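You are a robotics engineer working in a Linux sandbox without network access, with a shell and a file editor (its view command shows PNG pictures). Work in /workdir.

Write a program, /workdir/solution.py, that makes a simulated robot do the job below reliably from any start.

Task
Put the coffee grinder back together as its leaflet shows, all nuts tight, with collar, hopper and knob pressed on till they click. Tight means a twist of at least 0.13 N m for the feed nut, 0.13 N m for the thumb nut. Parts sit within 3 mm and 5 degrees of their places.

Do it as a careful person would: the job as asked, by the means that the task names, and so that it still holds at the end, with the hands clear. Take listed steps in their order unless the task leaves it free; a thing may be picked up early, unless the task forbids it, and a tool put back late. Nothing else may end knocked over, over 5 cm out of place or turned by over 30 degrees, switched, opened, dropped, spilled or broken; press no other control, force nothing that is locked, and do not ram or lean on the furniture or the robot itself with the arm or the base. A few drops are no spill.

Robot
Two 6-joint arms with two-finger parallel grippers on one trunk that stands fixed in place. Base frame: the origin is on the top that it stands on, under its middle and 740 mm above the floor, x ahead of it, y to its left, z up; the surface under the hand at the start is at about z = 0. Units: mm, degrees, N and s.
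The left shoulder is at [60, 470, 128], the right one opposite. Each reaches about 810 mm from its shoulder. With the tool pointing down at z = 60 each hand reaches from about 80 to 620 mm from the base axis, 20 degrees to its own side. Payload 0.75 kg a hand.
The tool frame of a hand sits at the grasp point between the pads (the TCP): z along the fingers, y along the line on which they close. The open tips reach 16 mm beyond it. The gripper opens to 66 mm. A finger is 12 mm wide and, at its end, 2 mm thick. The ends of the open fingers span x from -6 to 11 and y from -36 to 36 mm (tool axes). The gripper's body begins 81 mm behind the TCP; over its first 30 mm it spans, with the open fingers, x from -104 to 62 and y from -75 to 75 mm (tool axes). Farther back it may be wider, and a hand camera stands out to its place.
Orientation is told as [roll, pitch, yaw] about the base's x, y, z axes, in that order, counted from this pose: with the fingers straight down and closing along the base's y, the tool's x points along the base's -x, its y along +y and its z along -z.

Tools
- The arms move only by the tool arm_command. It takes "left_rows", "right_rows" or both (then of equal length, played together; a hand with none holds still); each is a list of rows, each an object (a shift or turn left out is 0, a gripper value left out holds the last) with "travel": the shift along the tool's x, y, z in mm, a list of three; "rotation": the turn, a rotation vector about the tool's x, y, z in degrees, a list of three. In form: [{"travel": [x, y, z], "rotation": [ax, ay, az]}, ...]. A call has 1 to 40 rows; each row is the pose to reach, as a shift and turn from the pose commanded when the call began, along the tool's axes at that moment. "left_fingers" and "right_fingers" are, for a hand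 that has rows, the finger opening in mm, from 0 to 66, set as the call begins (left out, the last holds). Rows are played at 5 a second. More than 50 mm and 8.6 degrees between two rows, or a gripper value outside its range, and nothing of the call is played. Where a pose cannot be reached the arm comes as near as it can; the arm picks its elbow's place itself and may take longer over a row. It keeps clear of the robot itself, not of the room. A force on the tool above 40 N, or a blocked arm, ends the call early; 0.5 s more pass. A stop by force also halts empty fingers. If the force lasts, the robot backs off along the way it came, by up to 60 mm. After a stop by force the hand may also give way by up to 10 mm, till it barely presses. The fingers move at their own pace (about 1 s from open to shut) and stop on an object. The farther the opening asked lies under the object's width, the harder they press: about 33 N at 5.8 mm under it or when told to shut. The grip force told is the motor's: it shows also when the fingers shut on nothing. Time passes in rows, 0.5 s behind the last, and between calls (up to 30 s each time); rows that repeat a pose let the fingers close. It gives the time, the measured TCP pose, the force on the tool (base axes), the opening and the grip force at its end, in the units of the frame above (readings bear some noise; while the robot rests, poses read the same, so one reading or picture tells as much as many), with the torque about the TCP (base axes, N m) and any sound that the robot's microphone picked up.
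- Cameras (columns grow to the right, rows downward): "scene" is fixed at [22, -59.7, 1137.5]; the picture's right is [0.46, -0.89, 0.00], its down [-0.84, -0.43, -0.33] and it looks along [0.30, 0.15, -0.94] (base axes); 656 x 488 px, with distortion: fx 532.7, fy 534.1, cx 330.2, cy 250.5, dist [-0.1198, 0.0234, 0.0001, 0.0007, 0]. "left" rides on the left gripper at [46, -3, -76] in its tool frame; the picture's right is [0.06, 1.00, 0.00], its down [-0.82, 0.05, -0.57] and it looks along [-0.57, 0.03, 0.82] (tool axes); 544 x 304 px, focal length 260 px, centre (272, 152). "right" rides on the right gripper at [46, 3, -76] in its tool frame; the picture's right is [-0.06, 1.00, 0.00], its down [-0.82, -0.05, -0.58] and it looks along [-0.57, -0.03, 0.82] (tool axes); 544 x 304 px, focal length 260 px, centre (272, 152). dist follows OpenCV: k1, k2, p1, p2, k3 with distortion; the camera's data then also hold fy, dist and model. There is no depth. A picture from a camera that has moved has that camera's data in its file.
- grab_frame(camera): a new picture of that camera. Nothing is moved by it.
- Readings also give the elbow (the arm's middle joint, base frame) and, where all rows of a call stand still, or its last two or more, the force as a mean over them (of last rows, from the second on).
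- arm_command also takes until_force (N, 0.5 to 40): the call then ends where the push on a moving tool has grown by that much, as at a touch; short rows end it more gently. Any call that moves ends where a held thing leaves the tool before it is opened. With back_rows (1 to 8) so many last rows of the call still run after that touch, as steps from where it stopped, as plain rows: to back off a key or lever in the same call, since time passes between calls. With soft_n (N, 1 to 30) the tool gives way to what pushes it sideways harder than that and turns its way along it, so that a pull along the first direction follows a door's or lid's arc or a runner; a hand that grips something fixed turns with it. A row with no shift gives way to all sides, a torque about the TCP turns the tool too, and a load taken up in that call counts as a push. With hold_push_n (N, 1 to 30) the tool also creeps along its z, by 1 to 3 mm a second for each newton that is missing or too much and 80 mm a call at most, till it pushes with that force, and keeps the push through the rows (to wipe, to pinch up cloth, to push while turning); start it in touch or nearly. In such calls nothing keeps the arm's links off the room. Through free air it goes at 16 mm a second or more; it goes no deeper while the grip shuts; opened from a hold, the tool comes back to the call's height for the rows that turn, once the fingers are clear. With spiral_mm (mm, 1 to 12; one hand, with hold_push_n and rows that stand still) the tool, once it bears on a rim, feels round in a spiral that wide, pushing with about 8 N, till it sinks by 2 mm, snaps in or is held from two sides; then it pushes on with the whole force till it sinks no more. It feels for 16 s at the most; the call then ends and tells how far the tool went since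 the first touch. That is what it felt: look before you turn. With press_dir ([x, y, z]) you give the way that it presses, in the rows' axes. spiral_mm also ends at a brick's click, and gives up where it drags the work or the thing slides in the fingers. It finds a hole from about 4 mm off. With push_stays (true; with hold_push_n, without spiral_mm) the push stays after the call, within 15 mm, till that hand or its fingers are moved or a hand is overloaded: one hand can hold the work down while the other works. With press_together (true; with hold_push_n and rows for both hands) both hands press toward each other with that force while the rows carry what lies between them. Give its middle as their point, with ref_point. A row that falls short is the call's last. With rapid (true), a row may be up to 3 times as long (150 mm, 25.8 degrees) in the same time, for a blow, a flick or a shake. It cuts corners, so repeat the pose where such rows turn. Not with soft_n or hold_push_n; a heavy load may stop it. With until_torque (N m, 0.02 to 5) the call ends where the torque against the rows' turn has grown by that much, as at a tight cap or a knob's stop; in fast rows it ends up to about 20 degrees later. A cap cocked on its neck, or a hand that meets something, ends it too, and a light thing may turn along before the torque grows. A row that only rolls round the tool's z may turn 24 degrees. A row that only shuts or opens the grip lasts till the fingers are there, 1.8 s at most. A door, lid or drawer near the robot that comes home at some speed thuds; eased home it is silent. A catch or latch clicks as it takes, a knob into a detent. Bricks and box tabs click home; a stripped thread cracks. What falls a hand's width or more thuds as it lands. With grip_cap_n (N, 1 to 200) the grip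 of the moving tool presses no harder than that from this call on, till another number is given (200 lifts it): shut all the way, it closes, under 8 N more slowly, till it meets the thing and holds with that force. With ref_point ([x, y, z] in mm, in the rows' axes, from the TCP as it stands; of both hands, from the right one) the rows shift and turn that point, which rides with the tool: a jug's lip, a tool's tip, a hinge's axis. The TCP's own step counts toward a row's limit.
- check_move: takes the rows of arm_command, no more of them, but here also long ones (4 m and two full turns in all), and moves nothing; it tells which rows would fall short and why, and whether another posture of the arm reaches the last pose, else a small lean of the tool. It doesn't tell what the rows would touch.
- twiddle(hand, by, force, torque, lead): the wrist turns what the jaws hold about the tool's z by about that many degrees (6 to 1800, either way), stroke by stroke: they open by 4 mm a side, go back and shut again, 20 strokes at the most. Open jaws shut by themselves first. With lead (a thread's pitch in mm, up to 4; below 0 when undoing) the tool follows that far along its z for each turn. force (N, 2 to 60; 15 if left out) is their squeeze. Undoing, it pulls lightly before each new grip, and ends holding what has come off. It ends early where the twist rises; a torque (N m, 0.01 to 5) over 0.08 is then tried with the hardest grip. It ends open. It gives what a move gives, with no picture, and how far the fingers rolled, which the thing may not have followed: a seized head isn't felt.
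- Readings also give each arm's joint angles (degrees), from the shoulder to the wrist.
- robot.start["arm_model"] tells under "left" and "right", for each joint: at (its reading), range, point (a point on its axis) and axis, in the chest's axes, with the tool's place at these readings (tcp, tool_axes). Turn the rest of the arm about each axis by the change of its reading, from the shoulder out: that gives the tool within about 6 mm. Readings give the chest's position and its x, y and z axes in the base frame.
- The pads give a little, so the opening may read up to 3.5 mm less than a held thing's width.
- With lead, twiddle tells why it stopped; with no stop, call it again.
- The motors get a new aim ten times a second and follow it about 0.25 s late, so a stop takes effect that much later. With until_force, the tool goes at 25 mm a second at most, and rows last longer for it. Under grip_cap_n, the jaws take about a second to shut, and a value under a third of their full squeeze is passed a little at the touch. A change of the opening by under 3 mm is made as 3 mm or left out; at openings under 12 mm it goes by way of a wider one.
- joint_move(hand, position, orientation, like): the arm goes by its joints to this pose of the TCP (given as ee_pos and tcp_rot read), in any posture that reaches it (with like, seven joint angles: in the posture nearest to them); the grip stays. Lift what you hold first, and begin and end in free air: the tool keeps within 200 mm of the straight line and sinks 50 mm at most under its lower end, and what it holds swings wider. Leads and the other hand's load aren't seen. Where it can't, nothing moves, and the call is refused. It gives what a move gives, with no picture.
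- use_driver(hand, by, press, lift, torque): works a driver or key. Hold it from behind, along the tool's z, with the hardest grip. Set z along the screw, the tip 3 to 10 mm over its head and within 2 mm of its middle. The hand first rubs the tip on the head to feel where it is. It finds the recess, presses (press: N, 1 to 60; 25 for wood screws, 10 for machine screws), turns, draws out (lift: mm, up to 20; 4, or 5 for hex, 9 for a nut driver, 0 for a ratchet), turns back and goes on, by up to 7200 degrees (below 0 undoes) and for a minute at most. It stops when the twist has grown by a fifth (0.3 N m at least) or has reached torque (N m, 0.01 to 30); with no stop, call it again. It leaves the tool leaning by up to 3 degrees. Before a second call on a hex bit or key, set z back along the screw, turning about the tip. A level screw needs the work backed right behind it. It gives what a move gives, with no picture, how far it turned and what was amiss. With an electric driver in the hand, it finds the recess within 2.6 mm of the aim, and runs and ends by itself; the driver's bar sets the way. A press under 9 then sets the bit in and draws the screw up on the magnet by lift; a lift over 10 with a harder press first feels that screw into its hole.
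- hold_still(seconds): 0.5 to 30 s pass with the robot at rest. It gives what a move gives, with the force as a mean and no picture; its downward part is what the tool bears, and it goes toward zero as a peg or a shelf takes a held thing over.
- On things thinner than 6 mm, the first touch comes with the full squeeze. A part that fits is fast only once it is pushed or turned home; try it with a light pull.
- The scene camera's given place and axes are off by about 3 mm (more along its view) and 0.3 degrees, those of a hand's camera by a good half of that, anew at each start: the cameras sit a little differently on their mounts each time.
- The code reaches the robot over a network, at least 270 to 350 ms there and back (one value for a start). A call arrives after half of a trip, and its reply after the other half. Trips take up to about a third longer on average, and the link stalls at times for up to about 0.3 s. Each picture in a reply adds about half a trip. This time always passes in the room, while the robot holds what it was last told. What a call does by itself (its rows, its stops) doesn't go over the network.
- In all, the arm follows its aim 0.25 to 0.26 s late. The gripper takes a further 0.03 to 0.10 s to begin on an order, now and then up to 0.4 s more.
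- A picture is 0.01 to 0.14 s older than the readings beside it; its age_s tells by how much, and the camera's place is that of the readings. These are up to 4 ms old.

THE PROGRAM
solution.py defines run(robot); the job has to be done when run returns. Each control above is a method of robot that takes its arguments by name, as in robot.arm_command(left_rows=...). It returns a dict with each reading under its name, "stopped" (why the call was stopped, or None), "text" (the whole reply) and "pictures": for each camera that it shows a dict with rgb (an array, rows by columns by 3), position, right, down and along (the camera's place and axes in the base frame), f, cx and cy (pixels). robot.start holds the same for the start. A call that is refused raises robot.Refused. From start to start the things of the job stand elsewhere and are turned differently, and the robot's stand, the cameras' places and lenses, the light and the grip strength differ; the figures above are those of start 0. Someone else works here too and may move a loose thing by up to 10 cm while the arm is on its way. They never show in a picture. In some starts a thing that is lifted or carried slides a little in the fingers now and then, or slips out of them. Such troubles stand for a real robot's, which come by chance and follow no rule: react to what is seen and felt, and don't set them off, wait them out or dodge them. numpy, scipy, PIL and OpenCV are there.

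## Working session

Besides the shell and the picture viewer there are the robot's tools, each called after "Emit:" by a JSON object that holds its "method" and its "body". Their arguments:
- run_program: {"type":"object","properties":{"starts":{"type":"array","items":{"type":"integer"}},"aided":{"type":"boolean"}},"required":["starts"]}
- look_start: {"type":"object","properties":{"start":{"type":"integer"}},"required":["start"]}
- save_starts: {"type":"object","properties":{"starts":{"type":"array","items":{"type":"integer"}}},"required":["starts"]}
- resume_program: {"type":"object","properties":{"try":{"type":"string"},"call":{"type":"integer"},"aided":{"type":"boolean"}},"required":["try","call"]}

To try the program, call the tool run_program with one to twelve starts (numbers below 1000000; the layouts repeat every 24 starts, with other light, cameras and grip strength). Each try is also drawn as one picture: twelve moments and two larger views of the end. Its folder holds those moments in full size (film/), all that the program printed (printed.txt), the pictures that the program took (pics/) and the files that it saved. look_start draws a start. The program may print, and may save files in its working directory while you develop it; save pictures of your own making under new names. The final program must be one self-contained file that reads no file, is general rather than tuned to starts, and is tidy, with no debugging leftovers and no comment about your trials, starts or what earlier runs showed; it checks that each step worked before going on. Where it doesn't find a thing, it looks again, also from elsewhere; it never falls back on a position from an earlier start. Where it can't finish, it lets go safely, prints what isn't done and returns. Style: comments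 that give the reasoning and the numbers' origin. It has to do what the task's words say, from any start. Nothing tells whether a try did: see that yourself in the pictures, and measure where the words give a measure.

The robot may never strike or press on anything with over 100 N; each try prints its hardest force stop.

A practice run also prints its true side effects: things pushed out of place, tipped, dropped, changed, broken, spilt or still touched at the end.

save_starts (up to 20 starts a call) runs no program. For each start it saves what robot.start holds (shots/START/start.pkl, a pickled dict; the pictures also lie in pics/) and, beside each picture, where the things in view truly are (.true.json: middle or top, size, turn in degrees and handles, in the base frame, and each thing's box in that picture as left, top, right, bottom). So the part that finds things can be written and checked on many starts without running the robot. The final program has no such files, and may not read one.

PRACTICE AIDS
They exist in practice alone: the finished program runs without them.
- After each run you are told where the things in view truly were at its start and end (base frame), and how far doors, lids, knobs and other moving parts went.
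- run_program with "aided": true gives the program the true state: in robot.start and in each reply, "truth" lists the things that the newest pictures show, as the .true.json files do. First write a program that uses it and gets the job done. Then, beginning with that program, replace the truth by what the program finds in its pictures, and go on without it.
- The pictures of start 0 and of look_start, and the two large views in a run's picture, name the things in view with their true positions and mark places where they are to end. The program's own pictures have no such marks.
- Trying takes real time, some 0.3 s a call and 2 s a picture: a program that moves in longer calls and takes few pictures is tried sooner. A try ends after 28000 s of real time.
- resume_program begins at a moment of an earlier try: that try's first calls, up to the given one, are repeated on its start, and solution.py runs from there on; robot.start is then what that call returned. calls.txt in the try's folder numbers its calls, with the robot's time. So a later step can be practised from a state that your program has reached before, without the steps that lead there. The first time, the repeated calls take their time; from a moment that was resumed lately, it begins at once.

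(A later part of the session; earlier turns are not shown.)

```bash
cd /workdir; cat src/i_job.py | head -520
```

```text
# ------------------------------------------------------------------- the job

# Where the hands look from, and their turn and lean there: five ways at each station show
# the whole table and bring out every joint's error.
STATIONS = {"left": ((250, 440), (430, 300), (180, 240), (290, 100)),
            "right": ((280, -280), (400, -170), (190, -150))}
GLANCES = ((-120, 5), (-65, -15), (-10, 10), (45, -12), (100, 12))
PARKS = {"left": pose((250, 410, 310), tool_axes(0)), "right": pose((250, -470, 310), tool_axes(0))}
# Till the room has been seen: everything under 200 mm, and the nearest that walls may be.
UNSEEN = Solids(STAND, [(pose((300, 0, 100)), (300, 700, 100)),
                        (pose((300, 675, 400)), (900, 100, 900)),
                        (pose((810, 0, 400)), (100, 900, 900))])


# With the hand upright over a stud, the elbow is nearly straight at 525 mm from the shoulder.
EASY_REACH = 512
# Where a part is aimed, try after try: the holes have a millimetre or so of play.
ASIDE = [0 * UP] * 2 + [1.4 * level(a) for a in (0, 120, 240)] + [
    2.4 * level(a) for a in (60, 180, 300, 0, 120, 240)]


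def farthest_stud(base):
    return np.linalg.norm(apply(base, [(*stud, 0) for stud in STUDS])[:, :2]
                          - SHOULDER["left"][:2], axis=1).max()


class Lost(Failed):
    """A part isn't where it was thought to be."""


class Job:
    def __init__(self, robot):
        self.arms = [Arm(robot, side) for side in ("left", "right")]
        self.left, self.right = self.arms
        self.room, self.grinder, self.loose, self.rounds = UNSEEN, None, [], 0

    def solids(self, without=None):
        around = self.room + Solids([c for thing in self.loose if thing is not without
                                     for c in thing.cylinders()])
        return around + self.grinder.solids() if self.grinder else around

    def park(self, arm):
        if np.linalg.norm(arm.tool[:3, 3] - PARKS[arm.side][:3, 3]) > 40:
            arm.travel(PARKS[arm.side], self.solids(), 66)

    def use(self, arm):
        """Only one arm at a time works over the table."""
        for other in self.arms:
            if other is not arm:
                self.park(other)

    # ---- looking

    def survey(self):
        """Pictures of the whole table; each round takes them from a little elsewhere."""
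        views, solids = [], self.solids()
        aside = min(self.rounds, 1) * 25 * level(137 * self.rounds)
        self.rounds += 1
        for arm, mirror in ((self.right, 1), (self.left, -1)):
            self.use(arm)
            for k, station in enumerate(STATIONS[arm.side]):
                outward = heading(station - SHOULDER[arm.side][:2]) + 0.7 * aside[0]
                for turned, lean in GLANCES[::1 if k % 2 else -1]:
                    for height in (270, 310):
                        T = pose(aside + (*station, height), tool_axes(outward + mirror * turned, lean))
                        q = arm.solve(T)
                        if q is not None and arm.gap(q, solids, 66) > 15:
                            arm.travel(T, solids, 66)
                            views.append(arm.look())
                            break
        return views

    def missing(self):
        """The kinds of the parts that are neither in the grinder nor known on the table."""
        wanted = [kind for kind, _ in STEPS]
        for thing in self.grinder.parts + self.loose:
            wanted.remove(thing.kind)
        return wanted

    def find(self, table, views, fallen):
        """Look for the missing parts among the lumps that nothing known accounts for."""
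        lumps = [(point, radius) for point, radius in table.blobs(self.solids())
                 if radius < 70 and point[1] > self.tape - 60]
        self.loose += find_parts(table, lumps, self.missing(), views, [self.grinder.screen], fallen)

    def begin(self):
        views = self.survey()
        for arm in self.arms:
            own = [view for view in views if view.arm is arm]
            seat_camera(arm, own)
            arm.white = np.median([np.median(view.rgb[view.free > 0], 0) for view in own], 0)
        calibrate(self.arms, views)
        table = TableMap(views)
        self.tape, self.room = table.room()
        self.grinder = Grinder(find_base(table, views, BASE))
        self.find(table, views, False)
        refine(self.arms, views, self.grinder, self.loose)

    def look_again(self):
        """Survey the table anew, for what has been moved or has fallen."""
        views = self.survey()
        table, screens = TableMap(views), [self.grinder.screen]
        self.grinder.pose = find_base(table, views, self.grinder.shape)
        for thing in list(self.loose):
            near = best_views(views, thing.middle, thing.shape.radius, screens, 6)
            score = near and search(thing.shape, [thing.pose], near, grid(3, 1), screens)[1]
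            if near and (score < 0.3 or off_colour(thing.kind, thing.pose, near) > 2.5):
                note("gone", thing.kind.name, score)
                self.loose.remove(thing)
        count = len(self.loose)
        self.find(table, views, True)
        for thing in self.loose[count:]:
            note("found", thing.kind.name, thing.middle, thing.tilt)

    def locate(self, thing, view, reach=6):
        """Measure a loose thing anew in a close picture."""
        screens = [self.grinder.screen] + [
            other.screen for other in self.loose
            if other is not thing and np.linalg.norm(other.middle - thing.middle) < 120]
        poses = [thing.pose]
        if thing.tilt > 20 or not thing.kind.round:
            yaws = [-10, -5, 0, 5, 10] + ([170, 180, 190] if thing.tilt > 20 else [])
            poses = [pose(thing.middle, turn(yaw * UP)) @ shifted(thing.pose, -thing.middle)
                     for yaw in yaws]
        T, score = search(thing.shape, poses, [view], grid(reach, 1), screens)
        T, share, _ = fit(thing.shape, T, [view], (2, 2, 0.3, 0, 0, 4), screens)
        note("locate", thing.kind.name, score, share, T[:3, 3] - thing.pose[:3, 3],
             off_colour(thing.kind, T, [view]), view=view, items=[(thing.shape, T)])
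        if min(score, share) < 0.25:
            raise Lost(f"the {thing.kind.name} is not where it was")
        thing.pose = T

    def locate_grinder(self, views, screens=(), reach=14, swing=9):
        """Measure the grinder anew. It is taken to have been pushed aside, by up to that reach
        and swing, only where the pictures agree clearly better with that."""
        grinder = self.grinder
        middle = grinder.pose @ pose(PLATE_MIDDLE)
        T, score = search(grinder.shape, [grinder.pose], views, grid(5, 1), screens)
        pushed = search(grinder.shape, [middle @ upright(0, 0, 0, yaw) @ pose(-PLATE_MIDDLE)
                                        for yaw in np.linspace(-swing, swing, 13)],
                        views, grid(reach, reach / 9), screens)
        if pushed[1] > score + 0.1:
            T, score = pushed
        T, share, error = fit(grinder.shape, T, views, (2, 2, 0.5, 0, 0, 1), screens)
        note("grinder", score, share, T[:3, 3] - grinder.pose[:3, 3],
             wrap(heading(T[:, 0]) - heading(grinder.pose[:, 0])), error[[0, 1, 2, 5]], pushed[1],
             view=views[0], items=[(grinder.shape, T)] + list(screens), screens=screens)
        if score < 0.25:
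            raise Lost("the grinder is not where it was")
        grinder.pose = T

    def views_of(self, arm, point, count):
        """Pictures of a place at the grinder, from several sides."""
        solids, views, back = self.solids(), [], inv(self.grinder.pose)
        self.use(arm)
        outward = heading(point - SHOULDER[arm.side])
        for lean, turned in itertools.product((0, 15, -20, 30, 45), (0, 50, -50, 100, -100)):
            T = arm.aim(point, 200, tool_axes(outward + turned, lean))
            q, eye = arm.solve(T), apply(T, arm.mount[:3, 3])
            hidden = self.grinder.shape.hits(apply(back, eye), apply(back, [point]))[0] < 0.9
            if len(views) < count and q is not None and not hidden and arm.gap(q, solids, 66) > 15:
                arm.travel(T, solids, 66)
                views.append(arm.look())
        if not views:
            raise Lost("the hand can't get a look at the grinder")
        return views

    def measure_hold(self, arm, view):
        """Where a part sits in the hand. The pads keep it in their middle plane, but it may
        slide along them, swing about the line between them and spin about its own axis."""
        kind, hold, axes = arm.held.kind, arm.hold, view.tool[:3, :3]
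        pivot = apply(view.tool, GRIP)

        def poses(swings, spins):
            return [pose(pivot, turn(swing * axes[:, 1])) @ shifted(view.tool @ hold, -pivot)
                    @ upright(0, 0, 0, spin) for swing in swings for spin in spins]

        T, score = search(kind.shape, poses((0, -4, 4), [0]), [view],
                          np.outer(np.arange(-3, 3.1, 0.5), axes[:, 0]))
        slid = search(kind.shape, poses(range(-20, 21, 4), [0] if kind.round else range(-12, 13, 3)),
                      [view], grid(9, 1, axes.T[::2]) - 3 * UP)
        if slid[1] > score + 0.1:
            T, score = slid
        T, share, error = fit(kind.shape, T, [view], (2, 0.5, 1, 1, 3, 1.5), axes=axes)
        note("hold", kind.name, score, share, (inv(view.tool) @ T - hold)[:3, 3],
             turn_of((inv(view.tool) @ T)[:3, :3] @ hold[:3, :3].T), arm.width, slid[1], view=view, items=[(kind.shape, T)])
        if score > 0.22:
            arm.carry(arm.held, inv(view.tool) @ T)
        return score > 0.22

    def shows(self, kind, seat, views):
        """Whether the pictures show such a part in its seat, or resting just over it."""
        grinder = self.grinder
        self.locate_grinder(views, [(kind.shape, grinder.pose @ seat)])
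        poses = [grinder.pose @ shifted(seat, z * UP) for z in np.linspace(-1, kind.rest + 2, 4)]
        T, score = search(kind.shape, poses, views, grid(2, 0.5), [grinder.screen])
        T, share, _ = fit(kind.shape, T, views, (1, 1, 1, 1, 1, 1), [grinder.screen])
        note("inspect", kind.name, score, share, off_colour(kind, T, views), (inv(grinder.pose) @ T - seat)[:3, 3],
             angle_between(T[:3, 2], UP), view=views[0], items=[(kind.shape, T)], screens=[grinder.screen])
        # Parts in their seats score 0.33 and 0.47 at the least, empty seats 0.23 and 0.35 at most.
        return score > 0.27 and share > 0.39

    # ---- taking and setting down

    def take(self, arm, grasp):
        """Pick a loose thing up."""
        thing = grasp.thing
        self.use(arm)
        arm.travel(grasp.backed(), self.solids(), grasp.opening)
        self.locate(thing, arm.look())
        arm.line(grasp.backed(12))
        arm.settle(grasp.backed(12), GRIP, 1.5, 3.0, 2.0, 2)
        arm.line(grasp.tool, pace=0.3)
        arm.settle(grasp.tool, GRIP, 1.0, 0.9, 2.0, 3)
        arm.fingers(0)
        note("shut", arm.width, grasp.width, inv(grasp.tool)[:3] @ arm.tool[:, 3])
        if not -4 < arm.width - grasp.width < 2.5:
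            self.let_go(arm, grasp.opening, grasp.backed()[:3, 3] - arm.tool[:3, 3])
            raise Lost(f"the fingers did not close on the {thing.kind.name}")
        hold = inv(arm.tool) @ thing.pose
        hold[1, 3] -= apply(hold, [0, 0, grasp.height])[1]
        self.loose.remove(thing)
        arm.carry(thing, hold)
        arm.line(shifted(arm.tool, 30 * UP), pace=0.4)
        if not self.measure_hold(arm, arm.look()):
            raise Lost(f"the {thing.kind.name} is not to be seen in the hand")

    def lower(self, arm, tool, entry=0.0, beyond=5.0):
        """Lower the hand toward a pose till it is there or rests on something. Returns the
        height that is left.

        A millimetre of lead makes 0.8 N. The lead is short till the part is past the rim at
        that entry height: a harder push there would swing it round in the fingers.
        """
        left, resting_for = (arm.tool - tool)[2, 3], 0
        while resting_for < 2 and left > 0.5 - beyond:
            arm.sink(min(6 if left > entry - 3.5 else 11, left + beyond))
            before, left = left, (arm.tool - tool)[2, 3]
            note("lower", (arm.tool - tool)[:3, 3], arm.force)
            # On a rim the hand still creeps on, by a millimetre or so for each push.
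            resting_for = resting_for + 1 if before - left < 1.4 else 0
            if resting_for and left < 1.5:
                break
        return left

    def let_go(self, arm, opening, way_out):
        arm.relax()
        arm.fingers(opening)
        arm.carry(None)
        arm.line(shifted(arm.tool, way_out), pace=0.4)

    def spots(self, arm, taker, thing, solids):
        """Bare places that both this arm and the taker reach well, the best first."""
        points = np.array([(x, y, 15, 0) for x in range(90, 480, 10) for y in range(-200, 560, 10)])
        room = np.minimum(solids.gaps(points), solids.gaps(points + [0, 0, thing.shape.height, 0]))
        room -= thing.shape.radius
        own, far = (np.linalg.norm(points[:, :2] - SHOULDER[each.side][:2], axis=1)
                    for each in (arm, taker))
        good = (np.minimum(room, 70) - 0.25 * np.maximum(own - 470, 0) - 0.4 * np.maximum(far - 470, 0)
                - 0.5 * np.maximum(260 - far, 0)
                - 0.3 * np.maximum(180 - np.linalg.norm(points[:, :2], axis=1), 0)  # the pole
                - 0.03 * np.linalg.norm(points[:, :2] - thing.middle[:2], axis=1))
        found = []
        for k in np.argsort(-good):
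            if room[k] > 20 and far[k] < 545 and all(
                    np.linalg.norm(points[k, :2] - other) > 45 for other, _ in found):
                found.append((points[k, :2], 0.1 * (good[k] - 70)))
                if len(found) == 5:
                    break
        return found

    def set_down(self, arm, goal):
        """Put what the hand holds on the table."""
        thing = arm.held
        arm.travel(shifted(goal @ inv(arm.hold), 25 * UP), self.solids())
        self.measure_hold(arm, arm.look())
        tool = aligned(goal, arm.hold, arm.tool) @ inv(arm.hold)
        arm.line(shifted(tool, 6 * UP), pace=0.4)
        arm.settle(shifted(tool, 6 * UP), GRIP, 2.0, 3.0, 1.5, 2)
        self.lower(arm, tool, beyond=2.5)
        thing.pose = shifted(goal, (arm.tool - tool)[:3, 3] * [1, 1, 0])
        self.let_go(arm, min(66, arm.width + 11), -45 * arm.tool[:3, 2])
        self.loose.append(thing)

    def in_the_way(self, swept, but=None):
        return [thing for thing in self.loose if thing is not but
                and swept.gaps(moved(thing.pose, load_of(thing.shape, np.eye(4)))).min() < 8]

    def stage(self, thing, taker, keep_clear=Solids(), patience=2):
        """One move toward having a thing stand where the taker can take it from above.

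        Where no hand can stand it up at once, it is laid where that will be easy; where no
        hand gets at it, a neighbour is moved away.
        """
        solids = self.solids(thing)
        for tilt in (0, 90) if thing.tilt > 20 else (0,):
            plans = []
            for arm in self.arms:
                spots = self.spots(arm, taker, thing, solids + keep_clear)
                plans.append((*best_pair(grasps(arm, thing, solids), lambda hold, width: best_rest(
                    arm, thing.kind, hold, width, spots, tilt, solids)), arm))
            good, grasp, goal, arm = max(plans, key=lambda p: p[0])
            if grasp:
                note("stage", thing.kind.name, arm.side, good, grasp.yaw, grasp.lean, grasp.width, goal[:3, 3], tilt)
                self.take(arm, grasp)
                return self.set_down(arm, goal)
        options = []
        for arm in self.arms if patience else ():
            for grasp in grasps(arm, thing, self.room + self.grinder.solids()):
                swept = shadow([grasp.tool, grasp.backed(20), grasp.backed()], grasp.opening)
                blocking = self.in_the_way(swept, thing)
                if blocking:
                    options.append((grasp.merit - 6 * len(blocking), blocking[0], swept))
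        if not options:
            raise Failed(f"no hand can bring the {thing.kind.name} nearer")
        _, neighbour, swept = max(options, key=lambda o: o[0])
        self.stage(neighbour, self.left, keep_clear + swept, patience - 1)

    def free_hands(self):
        """After a mishap: get clear of things, and set down what is still held."""
        for arm in self.arms:
            if arm.held and arm.width > 3:
                arm.line(shifted(arm.tool, 35 * UP), pace=0.4)
                solids = self.solids()
                spots = self.spots(arm, arm, arm.held, solids)
                # A part that has swung in the fingers may have to be let go a little too high.
                for tilt, drop in itertools.product(arm.held.kind.rests, (0, 4)):
                    hold = arm.hold @ pose((0, 0, -drop))
                    goal = best_rest(arm, arm.held.kind, hold, arm.width, spots, tilt, solids)[1]
                    if goal is not None:
                        self.set_down(arm, goal)
                        break
                else:
                    raise Failed(f"there is no room to set the {arm.held.kind.name} down")
            elif arm.gap(arm.q, self.solids(), arm.width) < 15:
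                self.let_go(arm, min(66, arm.width + 6), -30 * arm.tool[:3, 2])
            arm.carry(None)

    # ---- making room for the nuts

    def plan_slide(self):
        """The best way to push the base toward the left shoulder: the hand's first pose, the
        shift, the room that this takes and the things that stand in it."""
        arm, grinder, plans = self.right, self.grinder, []
        fixed = self.room + grinder.solids()
        for angle, swung in itertools.product(range(80, 151, 10), (0, -12)):
            way = level(angle)
            length = next((s for s in range(0, 200, 5) if farthest_stud(
                shifted(grinder.pose, s * way)) < EASY_REACH - 15), None)
            if length is None:
                continue
            # The open fingers cradle the tower 35 mm over the table, too low to tip the base;
            # the hand leans till its body clears the tower's top.
            R = tool_axes(angle + swung, 55)
            tool = pose(grinder.pose[:3, 3] - 51 * way + 35 * UP - R @ GRIP, R)
            stops = [s * way for s in np.linspace(0, length, 5)]
            plates = [shifted(grinder.pose @ pose(PLATE_MIDDLE), by) for by in stops]
            corners = apply(shifted(grinder.pose, stops[-1]), PLATE_CORNERS)
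            good = min(merit(arm, [shifted(tool, by - 15 * way) for by in (0, 40 * UP)], fixed, 50, 5),
                       merit(arm, [shifted(tool, stops[-1])], self.room, 50, 5))
            good -= 0.3 * max(45 - self.room.gaps(np.column_stack([corners, np.zeros(4)])).min(), 0)
            if good > -np.inf:
                swept = (shadow([shifted(tool, by) for by in [-20 * way] + stops], 50)
                         + Solids(boxes=[(T, (*PLATE_HALF + 8, 200)) for T in plates]))
                blocking = self.in_the_way(swept)
                plans.append((good - 5 * len(blocking) - 0.05 * length + 0.25 * swung,
                              tool, stops[-1], swept, blocking))
        if not plans:
            raise Failed("the base can't be pushed into the left hand's reach")
        return max(plans, key=lambda p: p[0])[1:]

    def slide_base(self):
        """A nut is turned with the hand upright, which shortens its reach. Where the studs are
        too far for that, the right hand pushes the base nearer."""
        for _ in range(14):
            if farthest_stud(self.grinder.pose) < EASY_REACH:
                return
            tool, shift, swept, blocking = self.plan_slide()
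            note("slide", shift, heading(tool[:3, 2]), [t.kind.name for t in blocking])
            if blocking:
                self.stage(blocking[0], self.left, swept)
                continue
            arm, way = self.right, unit(shift)
            self.use(arm)
            arm.travel(shifted(tool, 40 * UP - 15 * way), self.solids(), 50)
            arm.line(shifted(tool, -12 * way), pace=0.4)
            mark(self, "push", tool=tool, shift=shift)
            gone, length = -8.0, np.linalg.norm(shift)
            for _ in range(40):
                # Each call adds what the soft joints fell short by, till the base gives way.
                arm.line(shifted(tool, (gone + 12) * way), pace=0.3, strain=arm.strain)
                gone = (apply(arm.tool, GRIP) - apply(tool, GRIP)) @ way
                note("push", gone, apply(arm.tool, GRIP) - apply(tool, GRIP) - gone * way,
                     turn_of(arm.tool[:3, :3] @ tool[:3, :3].T), arm.force, np.degrees(arm.strain))
                if gone > length - 6 or np.linalg.norm(arm.force) > 36:
                    break
            self.grinder.pose = shifted(self.grinder.pose, apply(arm.tool, GRIP) * [1, 1, 0]
                                        + 50 * way - self.grinder.pose[:3, 3])
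            arm.line(shifted(arm.tool, -16 * way), pace=0.3)
            arm.line(shifted(arm.tool, 50 * UP - 10 * way), pace=0.4)
            self.locate_grinder(self.views_of(self.left, apply(self.grinder.pose, TOWER_TOP * UP), 3),
                                reach=27, swing=21)
        raise Failed("the base can't be pushed into the left hand's reach")

    # ---- the leaflet's steps

    def worker(self, kind, seat):
        """The arm that suits a seat best, its merit with the best of holds, and its pose there."""
        solids, plans = self.room + self.grinder.solids(), []
        for arm, lean in itertools.product(self.arms, (0,) if kind in NUTS else LEANS):
            hold = Grasp(Thing(kind, seat), 0, lean, kind.grip_height, kind.grip_width).hold
            plans.append((arm, *best_seating(arm, kind, self.grinder, seat, solids, hold, kind.grip_width)))
        # Most parts lie on the left hand's side.
        best = max(plans, key=lambda p: p[1] + 3 * (p[0] is self.left))
        if best[2] is None:
            raise Failed(f"no hand can get at the {kind.name}'s place")
        return best

    def fetch(self, arm, kind, seat, ideal):
        """Take a part of that kind in a way that suits its seat about as well as the ideal one.
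        Returns the hand's pose at the seat."""
        for moves in range(7):
            things = [thing for thing in self.loose if thing.kind is kind]
            if not things:
                raise Lost(f"no {kind.name} is to be seen")
            plans = [(-np.inf, None, None)]
            for thing in (thing for thing in things if thing.tilt < 20):
                solids = self.solids(thing)
                options = [g for g in grasps(arm, thing, solids) if not (kind in NUTS and g.lean)]
                plans.append(best_pair(options, functools.partial(
                    best_seating, arm, kind, self.grinder, seat, solids)))
            good, grasp, tool = max(plans, key=lambda p: p[0])
            # A poorer hold is put up with only where moving the part about has not helped.
            if grasp and (good - grasp.merit > ideal - 4.5 or moves > 1):
                note("fetch", kind.name, arm.side, good - grasp.merit, ideal, grasp.yaw, grasp.lean, grasp.merit,
                     heading(-tool[:, 0]))
                self.take(arm, grasp)
                return tool
            self.stage(min(things, key=lambda t: (
                t.tilt > 20, np.linalg.norm(t.middle - SHOULDER[arm.side]))), arm)
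        raise Failed(f"the {kind.name} can't be taken so that it can be put in")

    def sight(self, arm, seat, planned):
        """Measure the held part and the grinder in one picture, so that what the arm is off by
        cancels. Returns the hand's pose that seats the part."""
        view, kind = arm.look(), arm.held.kind
        seen = self.measure_hold(arm, view)
        self.locate_grinder([view], [(kind.shape, view.tool @ arm.hold)])
        tool = aligned(self.grinder.pose @ seat, arm.hold, planned, kind.round) @ inv(arm.hold)
        if not seen or angle_between(tool[:3, 2], planned[:3, 2]) > 15:
            raise Lost(f"the {kind.name} has slipped too far in the fingers")
        return tool

    def insert(self, arm, seat, planned):
        """Lower the held part into its place; where it lands on a rim, try again a little aside.
        Returns how high over its seat it rests."""
        kind = arm.held.kind
        arm.travel(way_in(kind, self.grinder, planned)[0], self.solids())
        for aside in ASIDE:
            tool = shifted(self.sight(arm, seat, planned), aside)
            over = shifted(tool, (kind.entry + 4) * UP)
            arm.line(over, pace=0.4)
            arm.settle(over, arm.hold[:3, 3], 0.6, 2.0, 1.0, 6)
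            note("over", (arm.tool - tool)[:3, 3], turn_of(arm.tool[:3, :3] @ tool[:3, :3].T))
            if kind is BURR:
                left = kind.rest + self.lower(arm, shifted(tool, kind.rest * UP), 0, 1)
            else:
                left = self.lower(arm, tool, kind.entry)
            note("rests", kind.name, left, arm.clicked)
            if left < kind.rest + 2.2:
                return left
            arm.line(shifted(over, 6 * UP), pace=0.4)
        raise Lost(f"the {kind.name} does not go into its place")

    def bear_down(self, arm, point):
        """Push harder and harder, till there is a click, the hand sinks without one, or the
        force is near that which stops the arm."""
        force, spare, top = 4.0, 4.0, arm.tool[2, 3]
        while not arm.clicked and force < 30 and spare > 1 and top - arm.tool[2, 3] < 4.5:
            force += min(spare, 4)
            arm.push(force, point)
            spare = 37 - np.linalg.norm(arm.force)
            note("press", force, arm.tool[2, 3] - top, arm.force, arm.clicked)

    def press(self, arm, kind, seat):
        """Press the part in the hand home. Where it slides in the fingers before it clicks,
        their tips push on its top."""
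        point, R = (self.grinder.pose @ seat)[:3, 3], arm.tool[:3, :3]
        if not getattr(self, "tips_only", 0):
            self.bear_down(arm, point)
        if arm.clicked:
            return
        on_top = pose(point + (kind.rest + kind.shape.height) * UP - R @ TIPS, R)
        over = shifted(on_top, 7 * UP)
        self.let_go(arm, min(66, kind.grip_width + 4), (over - arm.tool)[2, 3] * UP + 3 * UP)
        arm.fingers(PRESSED[kind])
        arm.settle(over, TIPS, 0.6, 2.0, 1.0, 6)
        self.lower(arm, on_top, beyond=3)
        self.bear_down(arm, point)
        arm.line(shifted(on_top, 10 * UP), pace=0.4)
        if not arm.clicked:
            raise Failed(f"the {kind.name} does not click")

    def screw(self, arm, kind, seat, height):
        """Run down the nut that the hand holds on its thread, that high over its seat, and
        tighten it."""
        nut = (self.grinder.pose @ seat)[:3, 3]

        def grip_anew(at, point):
            arm.relax()
            arm.fingers(kind.grip_width + 9)
            arm.roll(at, 22)
            R = tool_axes(heading(-arm.tool[:3, 0]))
            T = pose(nut + (max(height, 0) + kind.grip_height) * UP - R @ point, R)
            arm.settle(T, point, 0.8, 1.5, 1.5)
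            arm.fingers(0)
            note("grip", inv(T)[:3] @ arm.tool[:, 3], arm.width)

        arm.push(2, nut)
```

```bash
cd /workdir; sed -n 520,620p src/i_job.py; cat src/d_arm.py
```

```text
        arm.push(2, nut)
        for _ in range(16):
            before = np.degrees(arm.q[5])
            seated = arm.roll(160, 16, until_torque=0.14)
            height -= PITCH * (np.degrees(arm.q[5]) - before) / 360
            note("stroke", np.degrees(arm.q[5]) - before, height, seated, arm.reply["left_torque"][2])
            if seated:
                # Off their middle the pads squeeze the nut out before the twist is reached.
                grip_anew(-50, GRIP)
                stopped = arm.roll(50, 3, GRIP, until_torque=0.18)
                note("tighten", np.degrees(arm.q[5]) + 50, stopped, arm.reply["left_torque"][2])
                if stopped and arm.twist(0.19, GRIP):
                    return
            grip_anew(-160, NUT_GRIP)
        raise Failed(f"the {kind.name} does not get tight")

    def put_in(self, kind, seat):
        """One step of the leaflet."""
        arm, ideal, tool = self.worker(kind, seat)
        opening = min(66, kind.grip_width + 4)

        def shows_from_afar():
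            middle = apply(self.grinder.pose @ seat, [0, 0, kind.shape.height])
            return self.shows(kind, seat, self.views_of(arm, middle, 3))

        swept = shadow(way_in(kind, self.grinder, tool), opening)
        for thing in self.in_the_way(swept):
            self.stage(thing, arm, swept)
        before = self.grinder.pose
        if kind in self.missing() and shows_from_afar():
            # It has fallen into its place, or was left there at a mishap.
            height = kind.rest / 2
            if kind not in (*NUTS, *PRESSED):
                return self.grinder.add(Thing(kind, seat))
            tool = shifted(self.grinder.pose @ inv(before) @ tool, height * UP)
            arm.travel(shifted(tool, 30 * UP), self.solids(), opening + 4)
            arm.line(shifted(tool, 5 * UP), pace=0.3)
            arm.settle(tool, GRIP, 0.8, 1.5, 1.5)
            arm.fingers(0)
        else:
            tool = self.fetch(arm, kind, seat, ideal)
            mark(self, "fetched", tool=tool)
            arm.clicked = False
            height = self.insert(arm, seat, tool)
            arm.carry(None)  # whatever befalls now, the part stays where it is
        mark(self, "touch", left=height)
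        if kind in NUTS:
            self.screw(arm, kind, seat, height)
        elif kind in PRESSED:
            self.press(arm, kind, seat)
        self.let_go(arm, opening, way_out(kind, arm.tool))
        solids = self.solids() + Solids(kind.shape.cylinders(self.grinder.pose @ seat))
        arm.fingers(next((width for width in (66, 54, 42) if arm.gap(arm.q, solids, width) > 6), opening))
        if not (self.shows(kind, seat, [arm.look()]) or shows_from_afar()):
            raise Lost(f"the {kind.name} is not to be seen in its place")
        self.grinder.add(Thing(kind, seat))
        mark(self, "seated")

    def persist(self, step, *arguments):
        """Do a step; after a mishap, look round and begin it anew."""
        for tries_left in range(4, -1, -1):
            try:
                return step(*arguments)
            except (Lost, Stopped) as mishap:
                note("MISHAP", mishap, show=True)
                if not tries_left:
                    raise
            self.free_hands()
            self.look_again()
            mark(self, "again")

    def assemble(self):
        self.persist(self.slide_base)
        for kind, seat in STEPS[len(self.grinder.parts):]:
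            self.persist(self.put_in, kind, seat)

    def withdraw(self):
        self.free_hands()
        for arm in self.arms:
            self.park(arm)


def run(robot):
    job = Job(robot)
    try:
        job.begin()
        mark(job, "begun")
        job.assemble()
        print("The grinder is put together.")
    except (Failed, robot.Refused) as trouble:
        done = len(job.grinder.parts) if job.grinder else 0
        print(f"Stopped: {trouble}. Not put in:", ", ".join(kind.name for kind, _ in STEPS[done:]))
    try:
        job.withdraw()
    except (Failed, robot.Refused) as trouble:
        print(f"The hands are not clear: {trouble}.")

# ---------------------------------------------------------------------- arms

# Joint ranges with a few degrees to spare. The elbow is kept off straight (11 degrees)
# and the wrist off its singularity (0), where the arm would swing round.
LOWEST = np.radians([-170, -95, 27, -170, 14, -170])
HIGHEST = np.radians([170, 67, 165, 170, 121, 170])
# Friction: how far each joint stops short of its command, from moves back and forth.
PLAY = np.radians([0.16, 0.95, 0.33, 0.16, 0.24, 0.1])
STIFFNESS = 1000 * np.array([43, 265, 227, 10.4, 37.1, 10.4])  # N mm a radian
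NO_LOAD = np.zeros((0, 4))


class Stopped(Failed):
    """A move ended early."""


def sag(side, q):
    """How far the joints hang beyond their command; fitted to free moves."""
    reach = np.hypot(*(forward(side, q)[:2, 3] - SHOULDER[side][:2]))
    return np.radians([0, 0.17 + 0.0019 * reach, 0.4, 0, 0, 0])


def between(a, b, t):
    """The pose that share of the way from a to b."""
    return pose(a[:3, 3] + t * (b[:3, 3] - a[:3, 3]),
                turn(t * turn_of(b[:3, :3] @ a[:3, :3].T)) @ a[:3, :3])


def joint_line(stops):
    """Joint angles every 2 degrees along straight joint moves through these stops."""
    return np.vstack([stops[0]] + [
        np.linspace(a, b, 2 + int(np.degrees(np.abs(b - a).max()) / 2))[1:]
        for a, b in zip(stops, stops[1:])])


def load_of(shape, hold):
    """A held shape as balls in the tool frame."""
    points = apply(hold, shape.rims[0][::3])
    return np.column_stack([points, np.ones(len(points))])


class Arm:
    """One arm. Its poses are true ones, not those of its readings; joint angles are as read."""

    def __init__(self, robot, side):
        self.robot, self.side = robot, side
        self.lag = np.zeros(6)  # the share of PLAY taken up, from the last motion
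        self.strain = np.zeros(6)  # how far the command lies beyond what the hand touches
        self.clicked = False
        self.carry(None)
        self.take(robot.start)
        self.told_mount = inv(self.read) @ camera_pose(robot.start["pictures"][side])
        self.camera_seat = self.told_mount
        self.set_errors(np.zeros(len(ERROR_SPREAD)))

    def set_errors(self, errors):
        self.errors = errors
        self.offset = np.radians(errors[:6])
        self.mount = pose(self.camera_seat[:3, 3] + errors[6:9],
                          turn(errors[9:12]) @ self.camera_seat[:3, :3])
        self.stand = (pose(SHOULDER[self.side] + errors[12:15], turn([*errors[15:], 0]))
                      @ pose(-SHOULDER[self.side]))

    def carry(self, thing, hold=None):
        """Keep in mind what the hand holds, and its pose in the tool frame."""
        self.held, self.hold = thing, hold
        self.load = load_of(thing.shape, hold) if thing else NO_LOAD

    # ---- readings

    def take(self, reply):
        def value(name):
            return reply[f"{self.side}_{name}"]

        turned = Rotation.from_euler("xyz", value("tcp_rot"), degrees=True).as_matrix()
        self.read = pose(value("ee_pos"), turned @ TOOL_DOWN)
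        # The pose is told more finely than the joints are.
        told, solved = joints_of(self.side, value("joint angles")), inverse(self.side, self.read)
        self.q = solved if solved is not None and np.abs(solved - told).max() < 0.05 else told
        self.width, self.force = value("gripper_width"), np.array(value("wrist_force"))
        self.reply = reply
        self.clicked |= any(line.startswith("heard") and ("snap" in line or "click" in line)
                            for line in reply["text"].splitlines())
        return reply

    def pose_at(self, q):
        return self.stand @ forward(self.side, q + self.offset)

    def joints_for(self, T):
        q = inverse(self.side, inv(self.stand) @ T)
        return None if q is None else q - self.offset

    @property
    def tool(self):
        return self.pose_at(self.q)

    def look(self):
        return View(self, self.robot.grab_frame(camera=self.side)["pictures"][self.side])

    # ---- planning

    def solve(self, T):
        """Joint angles for a pose, or None where the arm can't take it."""
        q = self.joints_for(T)
        return None if q is None or (q < LOWEST).any() or (q > HIGHEST).any() else q

    def balls(self, q, width, load):
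        """The upper arm's knee, the forearm, the hand and its load, in the base frame."""
        elbow, wrist, T, _ = links(self.side, q + self.offset)
        knee = SHOULDER[self.side] + rot_z(q[0]) @ rot_y(q[1]) @ (UPPER_ARM * UP)
        middles = np.vstack([knee, elbow + np.outer(np.linspace(0, 1, 7), wrist - elbow)])
        return np.vstack([np.column_stack([middles, np.full(8, 38.0)]),
                          moved(self.stand @ T, np.vstack([hand_balls(width), load]))])

    def gap(self, q, solids, width):
        """The room left round the arm and its load."""
        balls = self.balls(q, width, self.load)
        return min(solids.gaps(balls).min(), (balls[:, 2] - balls[:, 3]).min())

    def way_up(self, q, height):
        """Joint angles every 50 mm or less on the way up, the arm drawn in where it has to be."""
        T, inward, stops = forward(self.side, q), -level(np.degrees(q[0])), [q]
        for up in np.linspace(0, height, 1 - height // -50)[1:]:
            for back in range(0, 301, 10):
                found = inverse(self.side, shifted(T, up * UP + back * inward))
                if found is not None and found[2] > min(q[2], np.radians(40)):
                    stops.append(np.clip(found, LOWEST, HIGHEST))
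                    break
        return stops

    def route(self, goal, solids, width):
        """A joint path with 25 mm of room, or as much as its two ends leave."""
        ends = [self.gap(q, solids, width) for q in (self.q, goal)]
        heights = (0, 20, 50, 100, 150, 220, 300)
        ups, downs = ({up: self.way_up(q, up) for up in heights} for q in (self.q, goal))
        best = -np.inf, None
        for swing, first, last in sorted(itertools.product((0, 20, -20, 40, -40), heights, heights),
                                         key=lambda way: 10 * abs(way[0]) + way[1] + way[2]):
            # Up, perhaps aside by the waist, over, and down again.
            aside = np.radians([swing, 0, 0, 0, 0, 0])
            path = joint_line(ups[first] + [ups[first][-1] + aside, downs[last][-1] + aside]
                              + downs[last][::-1])
            tips = np.array([forward(self.side, q)[:3, 3] for q in path])
            along = np.r_[0, np.cumsum(np.linalg.norm(np.diff(tips, axis=0), axis=1))]
            # The room asked for grows away from the ends, where the arm is fast.
            need = np.minimum(25, np.minimum(ends[0] - 2 + 0.15 * along,
                                             ends[1] - 2 + 0.15 * (along[-1] - along)))
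            worst = np.inf
            for q, room in zip(path, need):
                worst = min(worst, (self.gap(q, solids, width) - room) / max(room, 4))
                if worst <= best[0]:
                    break
            if worst >= 0:
                return path
            best = max(best, (worst, path), key=lambda b: b[0])
        if best[0] < -0.7:
            raise Failed(f"the {self.side} arm finds no free way")
        return best[1]

    # ---- moving

    def command(self, rows, fingers=None, **options):
        options[f"{self.side}_rows"] = rows
        if fingers is not None:
            options[f"{self.side}_fingers"] = float(np.clip(fingers, 0, 66))
        return self.take(self.robot.arm_command(**options))

    def rows_through(self, path, strains, lags=None):
        """Rows that bring the joints to these angles, allowing for sag and friction."""
        def commanded():
            return forward(self.side, q - sag(self.side, q) + self.lag * PLAY + self.strain)

        q = self.q
        start, rows = inv(commanded()), []
        for k, (wanted, self.strain) in enumerate(zip(path, strains)):
            moves = np.abs(wanted - q) > np.radians(0.04)
            self.lag = lags[k] if lags else np.where(moves, np.sign(wanted - q), self.lag)
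            q = wanted
            step = start @ commanded()
            rows.append({"travel": step[:3, 3].tolist(),
                         "rotation": turn_of(step[:3, :3]).tolist()})
        return rows

    def check(self, reply):
        if reply["stopped"]:
            # The robot has taken the measured pose for its command.
            self.lag, self.strain = np.zeros(6), sag(self.side, self.q)
            raise Stopped(reply["stopped"])

    def follow(self, path, fingers=None, pace=1.0, strain=None, **options):
        """Run along a dense joint path, easing in and out.

        With a strain, the hand is expected to touch something: the command ends that far
        beyond the path, and what the joints then fall short is kept in mind, so that the
        next free move can take it back.
        """
        poses = [forward(self.side, q) for q in path]
        # At full pace a row takes 28 mm, 5.5 degrees of turn or 6 of a joint, which
        # leaves room under the robot's limits for taking up the play.
        effort = np.cumsum([0] + [
            max(np.linalg.norm(b[:3, 3] - a[:3, 3]) / 28,
                np.linalg.norm(turn_of(b[:3, :3] @ a[:3, :3].T)) / 5.5,
                np.degrees(np.abs(qb - qa).max()) / 6, 1e-6) / pace
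            for a, b, qa, qb in zip(poses, poses[1:], path, path[1:])])
        change = (0 if strain is None else strain) - self.strain
        count = max(effort[-1] - 1.3, np.degrees(np.abs(change).max()) - 1, 0)
        steps = np.r_[0.5, np.ones(int(np.ceil(count))), 0.6, 0.2]
        shares = np.cumsum(steps) / steps.sum()
        stops = np.column_stack([np.interp(shares * effort[-1], effort, joint)
                                 for joint in np.transpose(path)])
        strains = self.strain + np.outer(shares, change)
        # 30 rows turn by less than half a circle, so their rotation vectors don't wrap.
        for part in np.array_split(np.arange(len(stops)), -(-len(stops) // 30)):
            self.check(self.command(self.rows_through(stops[part], strains[part]), fingers, **options))
            fingers = None
        if strain is not None:
            self.strain = self.strain + stops[-1] - self.q

    def push(self, force, point):
        """Push a point of the room straight down with that force.

        The joints are springs, and each is strained by its own share of the force, on top of
        its friction. A command that merely lay deeper would tip the hand.
        """
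        q = self.q
        strain = -force * jacobian(self.side, q + self.offset, point)[2] / STIFFNESS
        lag = np.sign(strain) * (np.abs(strain) > np.radians(0.2))
        strains = self.strain + np.outer([0.3, 0.6, 0.9, 1, 1], strain - self.strain)
        self.check(self.command(self.rows_through([q] * 5, strains, [lag] * 5)))
        self.strain = self.strain + q - self.q

    def relax(self):
        """Take the strain and the friction's lag out of the command, so that the hand stays
        where it is when it lets go."""
        self.strain, self.lag = self.strain + self.lag * PLAY, np.zeros(6)
        self.follow([self.q, self.q])

    def travel(self, T, solids, fingers=None):
        """Go to a pose round the obstacles."""
        goal = self.solve(T)
        if goal is None:
            raise Failed(f"a pose is out of the {self.side} arm's reach")
        width = max(self.width, fingers or 0)
        path = self.route(goal, solids, width)
        # The fingers open only where there is room for it.
        roomy = next((k for k, q in enumerate(path) if self.gap(q, solids, width) > 6), 0)
        if width > self.width + 2 and 0 < roomy < len(path) - 1:
            self.follow(path[:roomy + 1])
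            path = path[roomy:]
        self.follow(path, fingers)

    def line(self, T, fingers=None, pace=0.6, strain=None, **options):
        """Go straight to a pose."""
        start = self.tool
        count = 2 + int(np.linalg.norm(T[:3, 3] - start[:3, 3]) / 5
                        + np.linalg.norm(turn_of(T[:3, :3] @ start[:3, :3].T)) / 3)
        path = [self.joints_for(between(start, T, t)) for t in np.linspace(0, 1, count)[1:]]
        if any(q is None for q in path):
            raise Failed(f"a line leaves the {self.side} arm's reach")
        self.follow(np.unwrap([self.q] + path, axis=0), fingers, pace, strain, **options)

    def downward(self):
        """The joints' turns for a millimetre straight down, and their lag on that way.

        A joint that hardly takes part is left in the middle of its play: there friction holds
        it against the command's jitter, which is most of a millimetre.
        """
        J = jacobian(self.side, self.q + self.offset, self.tool[:3, 3])
        down = np.linalg.solve(J, [0, 0, -1, 0, 0, 0])
        return down, np.sign(down) * (np.abs(down) > np.radians(0.025))

    def settle(self, T, point, side, height, angle, tries=4):
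        """Hop up and come down again, till a point of the tool is within these tolerances of
        where a pose puts it. Coming from above, no joint has to turn back on the way further down."""
        scale = 1 / np.array([side, side, height, angle, angle, 2 * angle])
        for _ in range(tries):
            now = self.tool
            at = apply(now, point)
            error = scale * np.r_[apply(T, point) - at, turn_of(T[:3, :3] @ now[:3, :3].T)]
            if max(np.hypot(*error[:2]), abs(error[2]), np.hypot(*error[3:5]), abs(error[5])) < 1:
                return
            down, lag = self.downward()
            J = scale[:, None] * jacobian(self.side, self.q + self.offset, at)
            # The shoulder has the most play, so it is stirred only where that can't be helped.
            for K in (J * [1, abs(lag[1]), 1, 1, 1, 1], J):
                step = np.linalg.solve(K.T @ K + 400 * np.eye(6), K.T @ error)
                if np.linalg.norm(K @ step - error) < 0.7:
                    break
            first = np.where(lag, -lag, np.sign(step) * (np.abs(step) > np.radians(0.03)))
            path = self.q + step - np.outer([5, 5, 2.5, 0.8, 0], down)
            self.check(self.command(self.rows_through(path, 0 * path, [first] * 2 + [lag] * 3)))

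    def sink(self, by):
        """Command the hand that far straight down from where it is; it may touch something."""
        down, lag = self.downward()
        path = self.q + np.outer([0.4, 0.75, 0.93, 1], by * down)
        self.check(self.command(self.rows_through(path, 0 * path, [lag] * 4)))
        self.strain = path[-1] - self.q

    def roll(self, to, step, point=(0, 0, 0), **options):
        """Turn the last joint to an angle, so many degrees a row. Tells if that ended early."""
        by = to - np.degrees(self.q[5])
        rows = [{"rotation": [0, 0, angle]} for angle in np.linspace(0, by, int(abs(by) / step) + 2)[1:]]
        if np.any(point):
            options["ref_point"] = list(map(float, point))
        try:
            self.check(self.command(rows, **options))
        except Stopped as stop:
            if "torque" not in str(stop):
                raise
            return True
        return False

    def twist(self, torque, point):
        """Wind the last joint's command on till the motor holds that torque. Tells if it does."""
        held = 0.0
        for _ in range(8):
            by = np.degrees(1000 * (torque + 0.04 - held) / STIFFNESS[5])
            self.check(self.command([{"rotation": [0, 0, by]}] * 4, ref_point=point.tolist()))
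            held = np.array(self.reply[f"{self.side}_torque"]) @ self.read[:3, 2]
            note("twist", by, held, np.degrees(self.q[5]))
            if held > torque:
                return True
        return False

    def fingers(self, width, **options):
        return self.command([{"travel": [0, 0, 0]}] * 3, width, **options)

    def aim(self, target, distance, R, off=24.0):
        """The pose in which the camera sees a target that far away, that many degrees off
        the tool's z: at 24 it shows between the open fingers."""
        ray = R @ [-np.sin(np.radians(off)), 0, np.cos(np.radians(off))]
        return pose(target - distance * ray - R @ self.mount[:3, 3], R)
```

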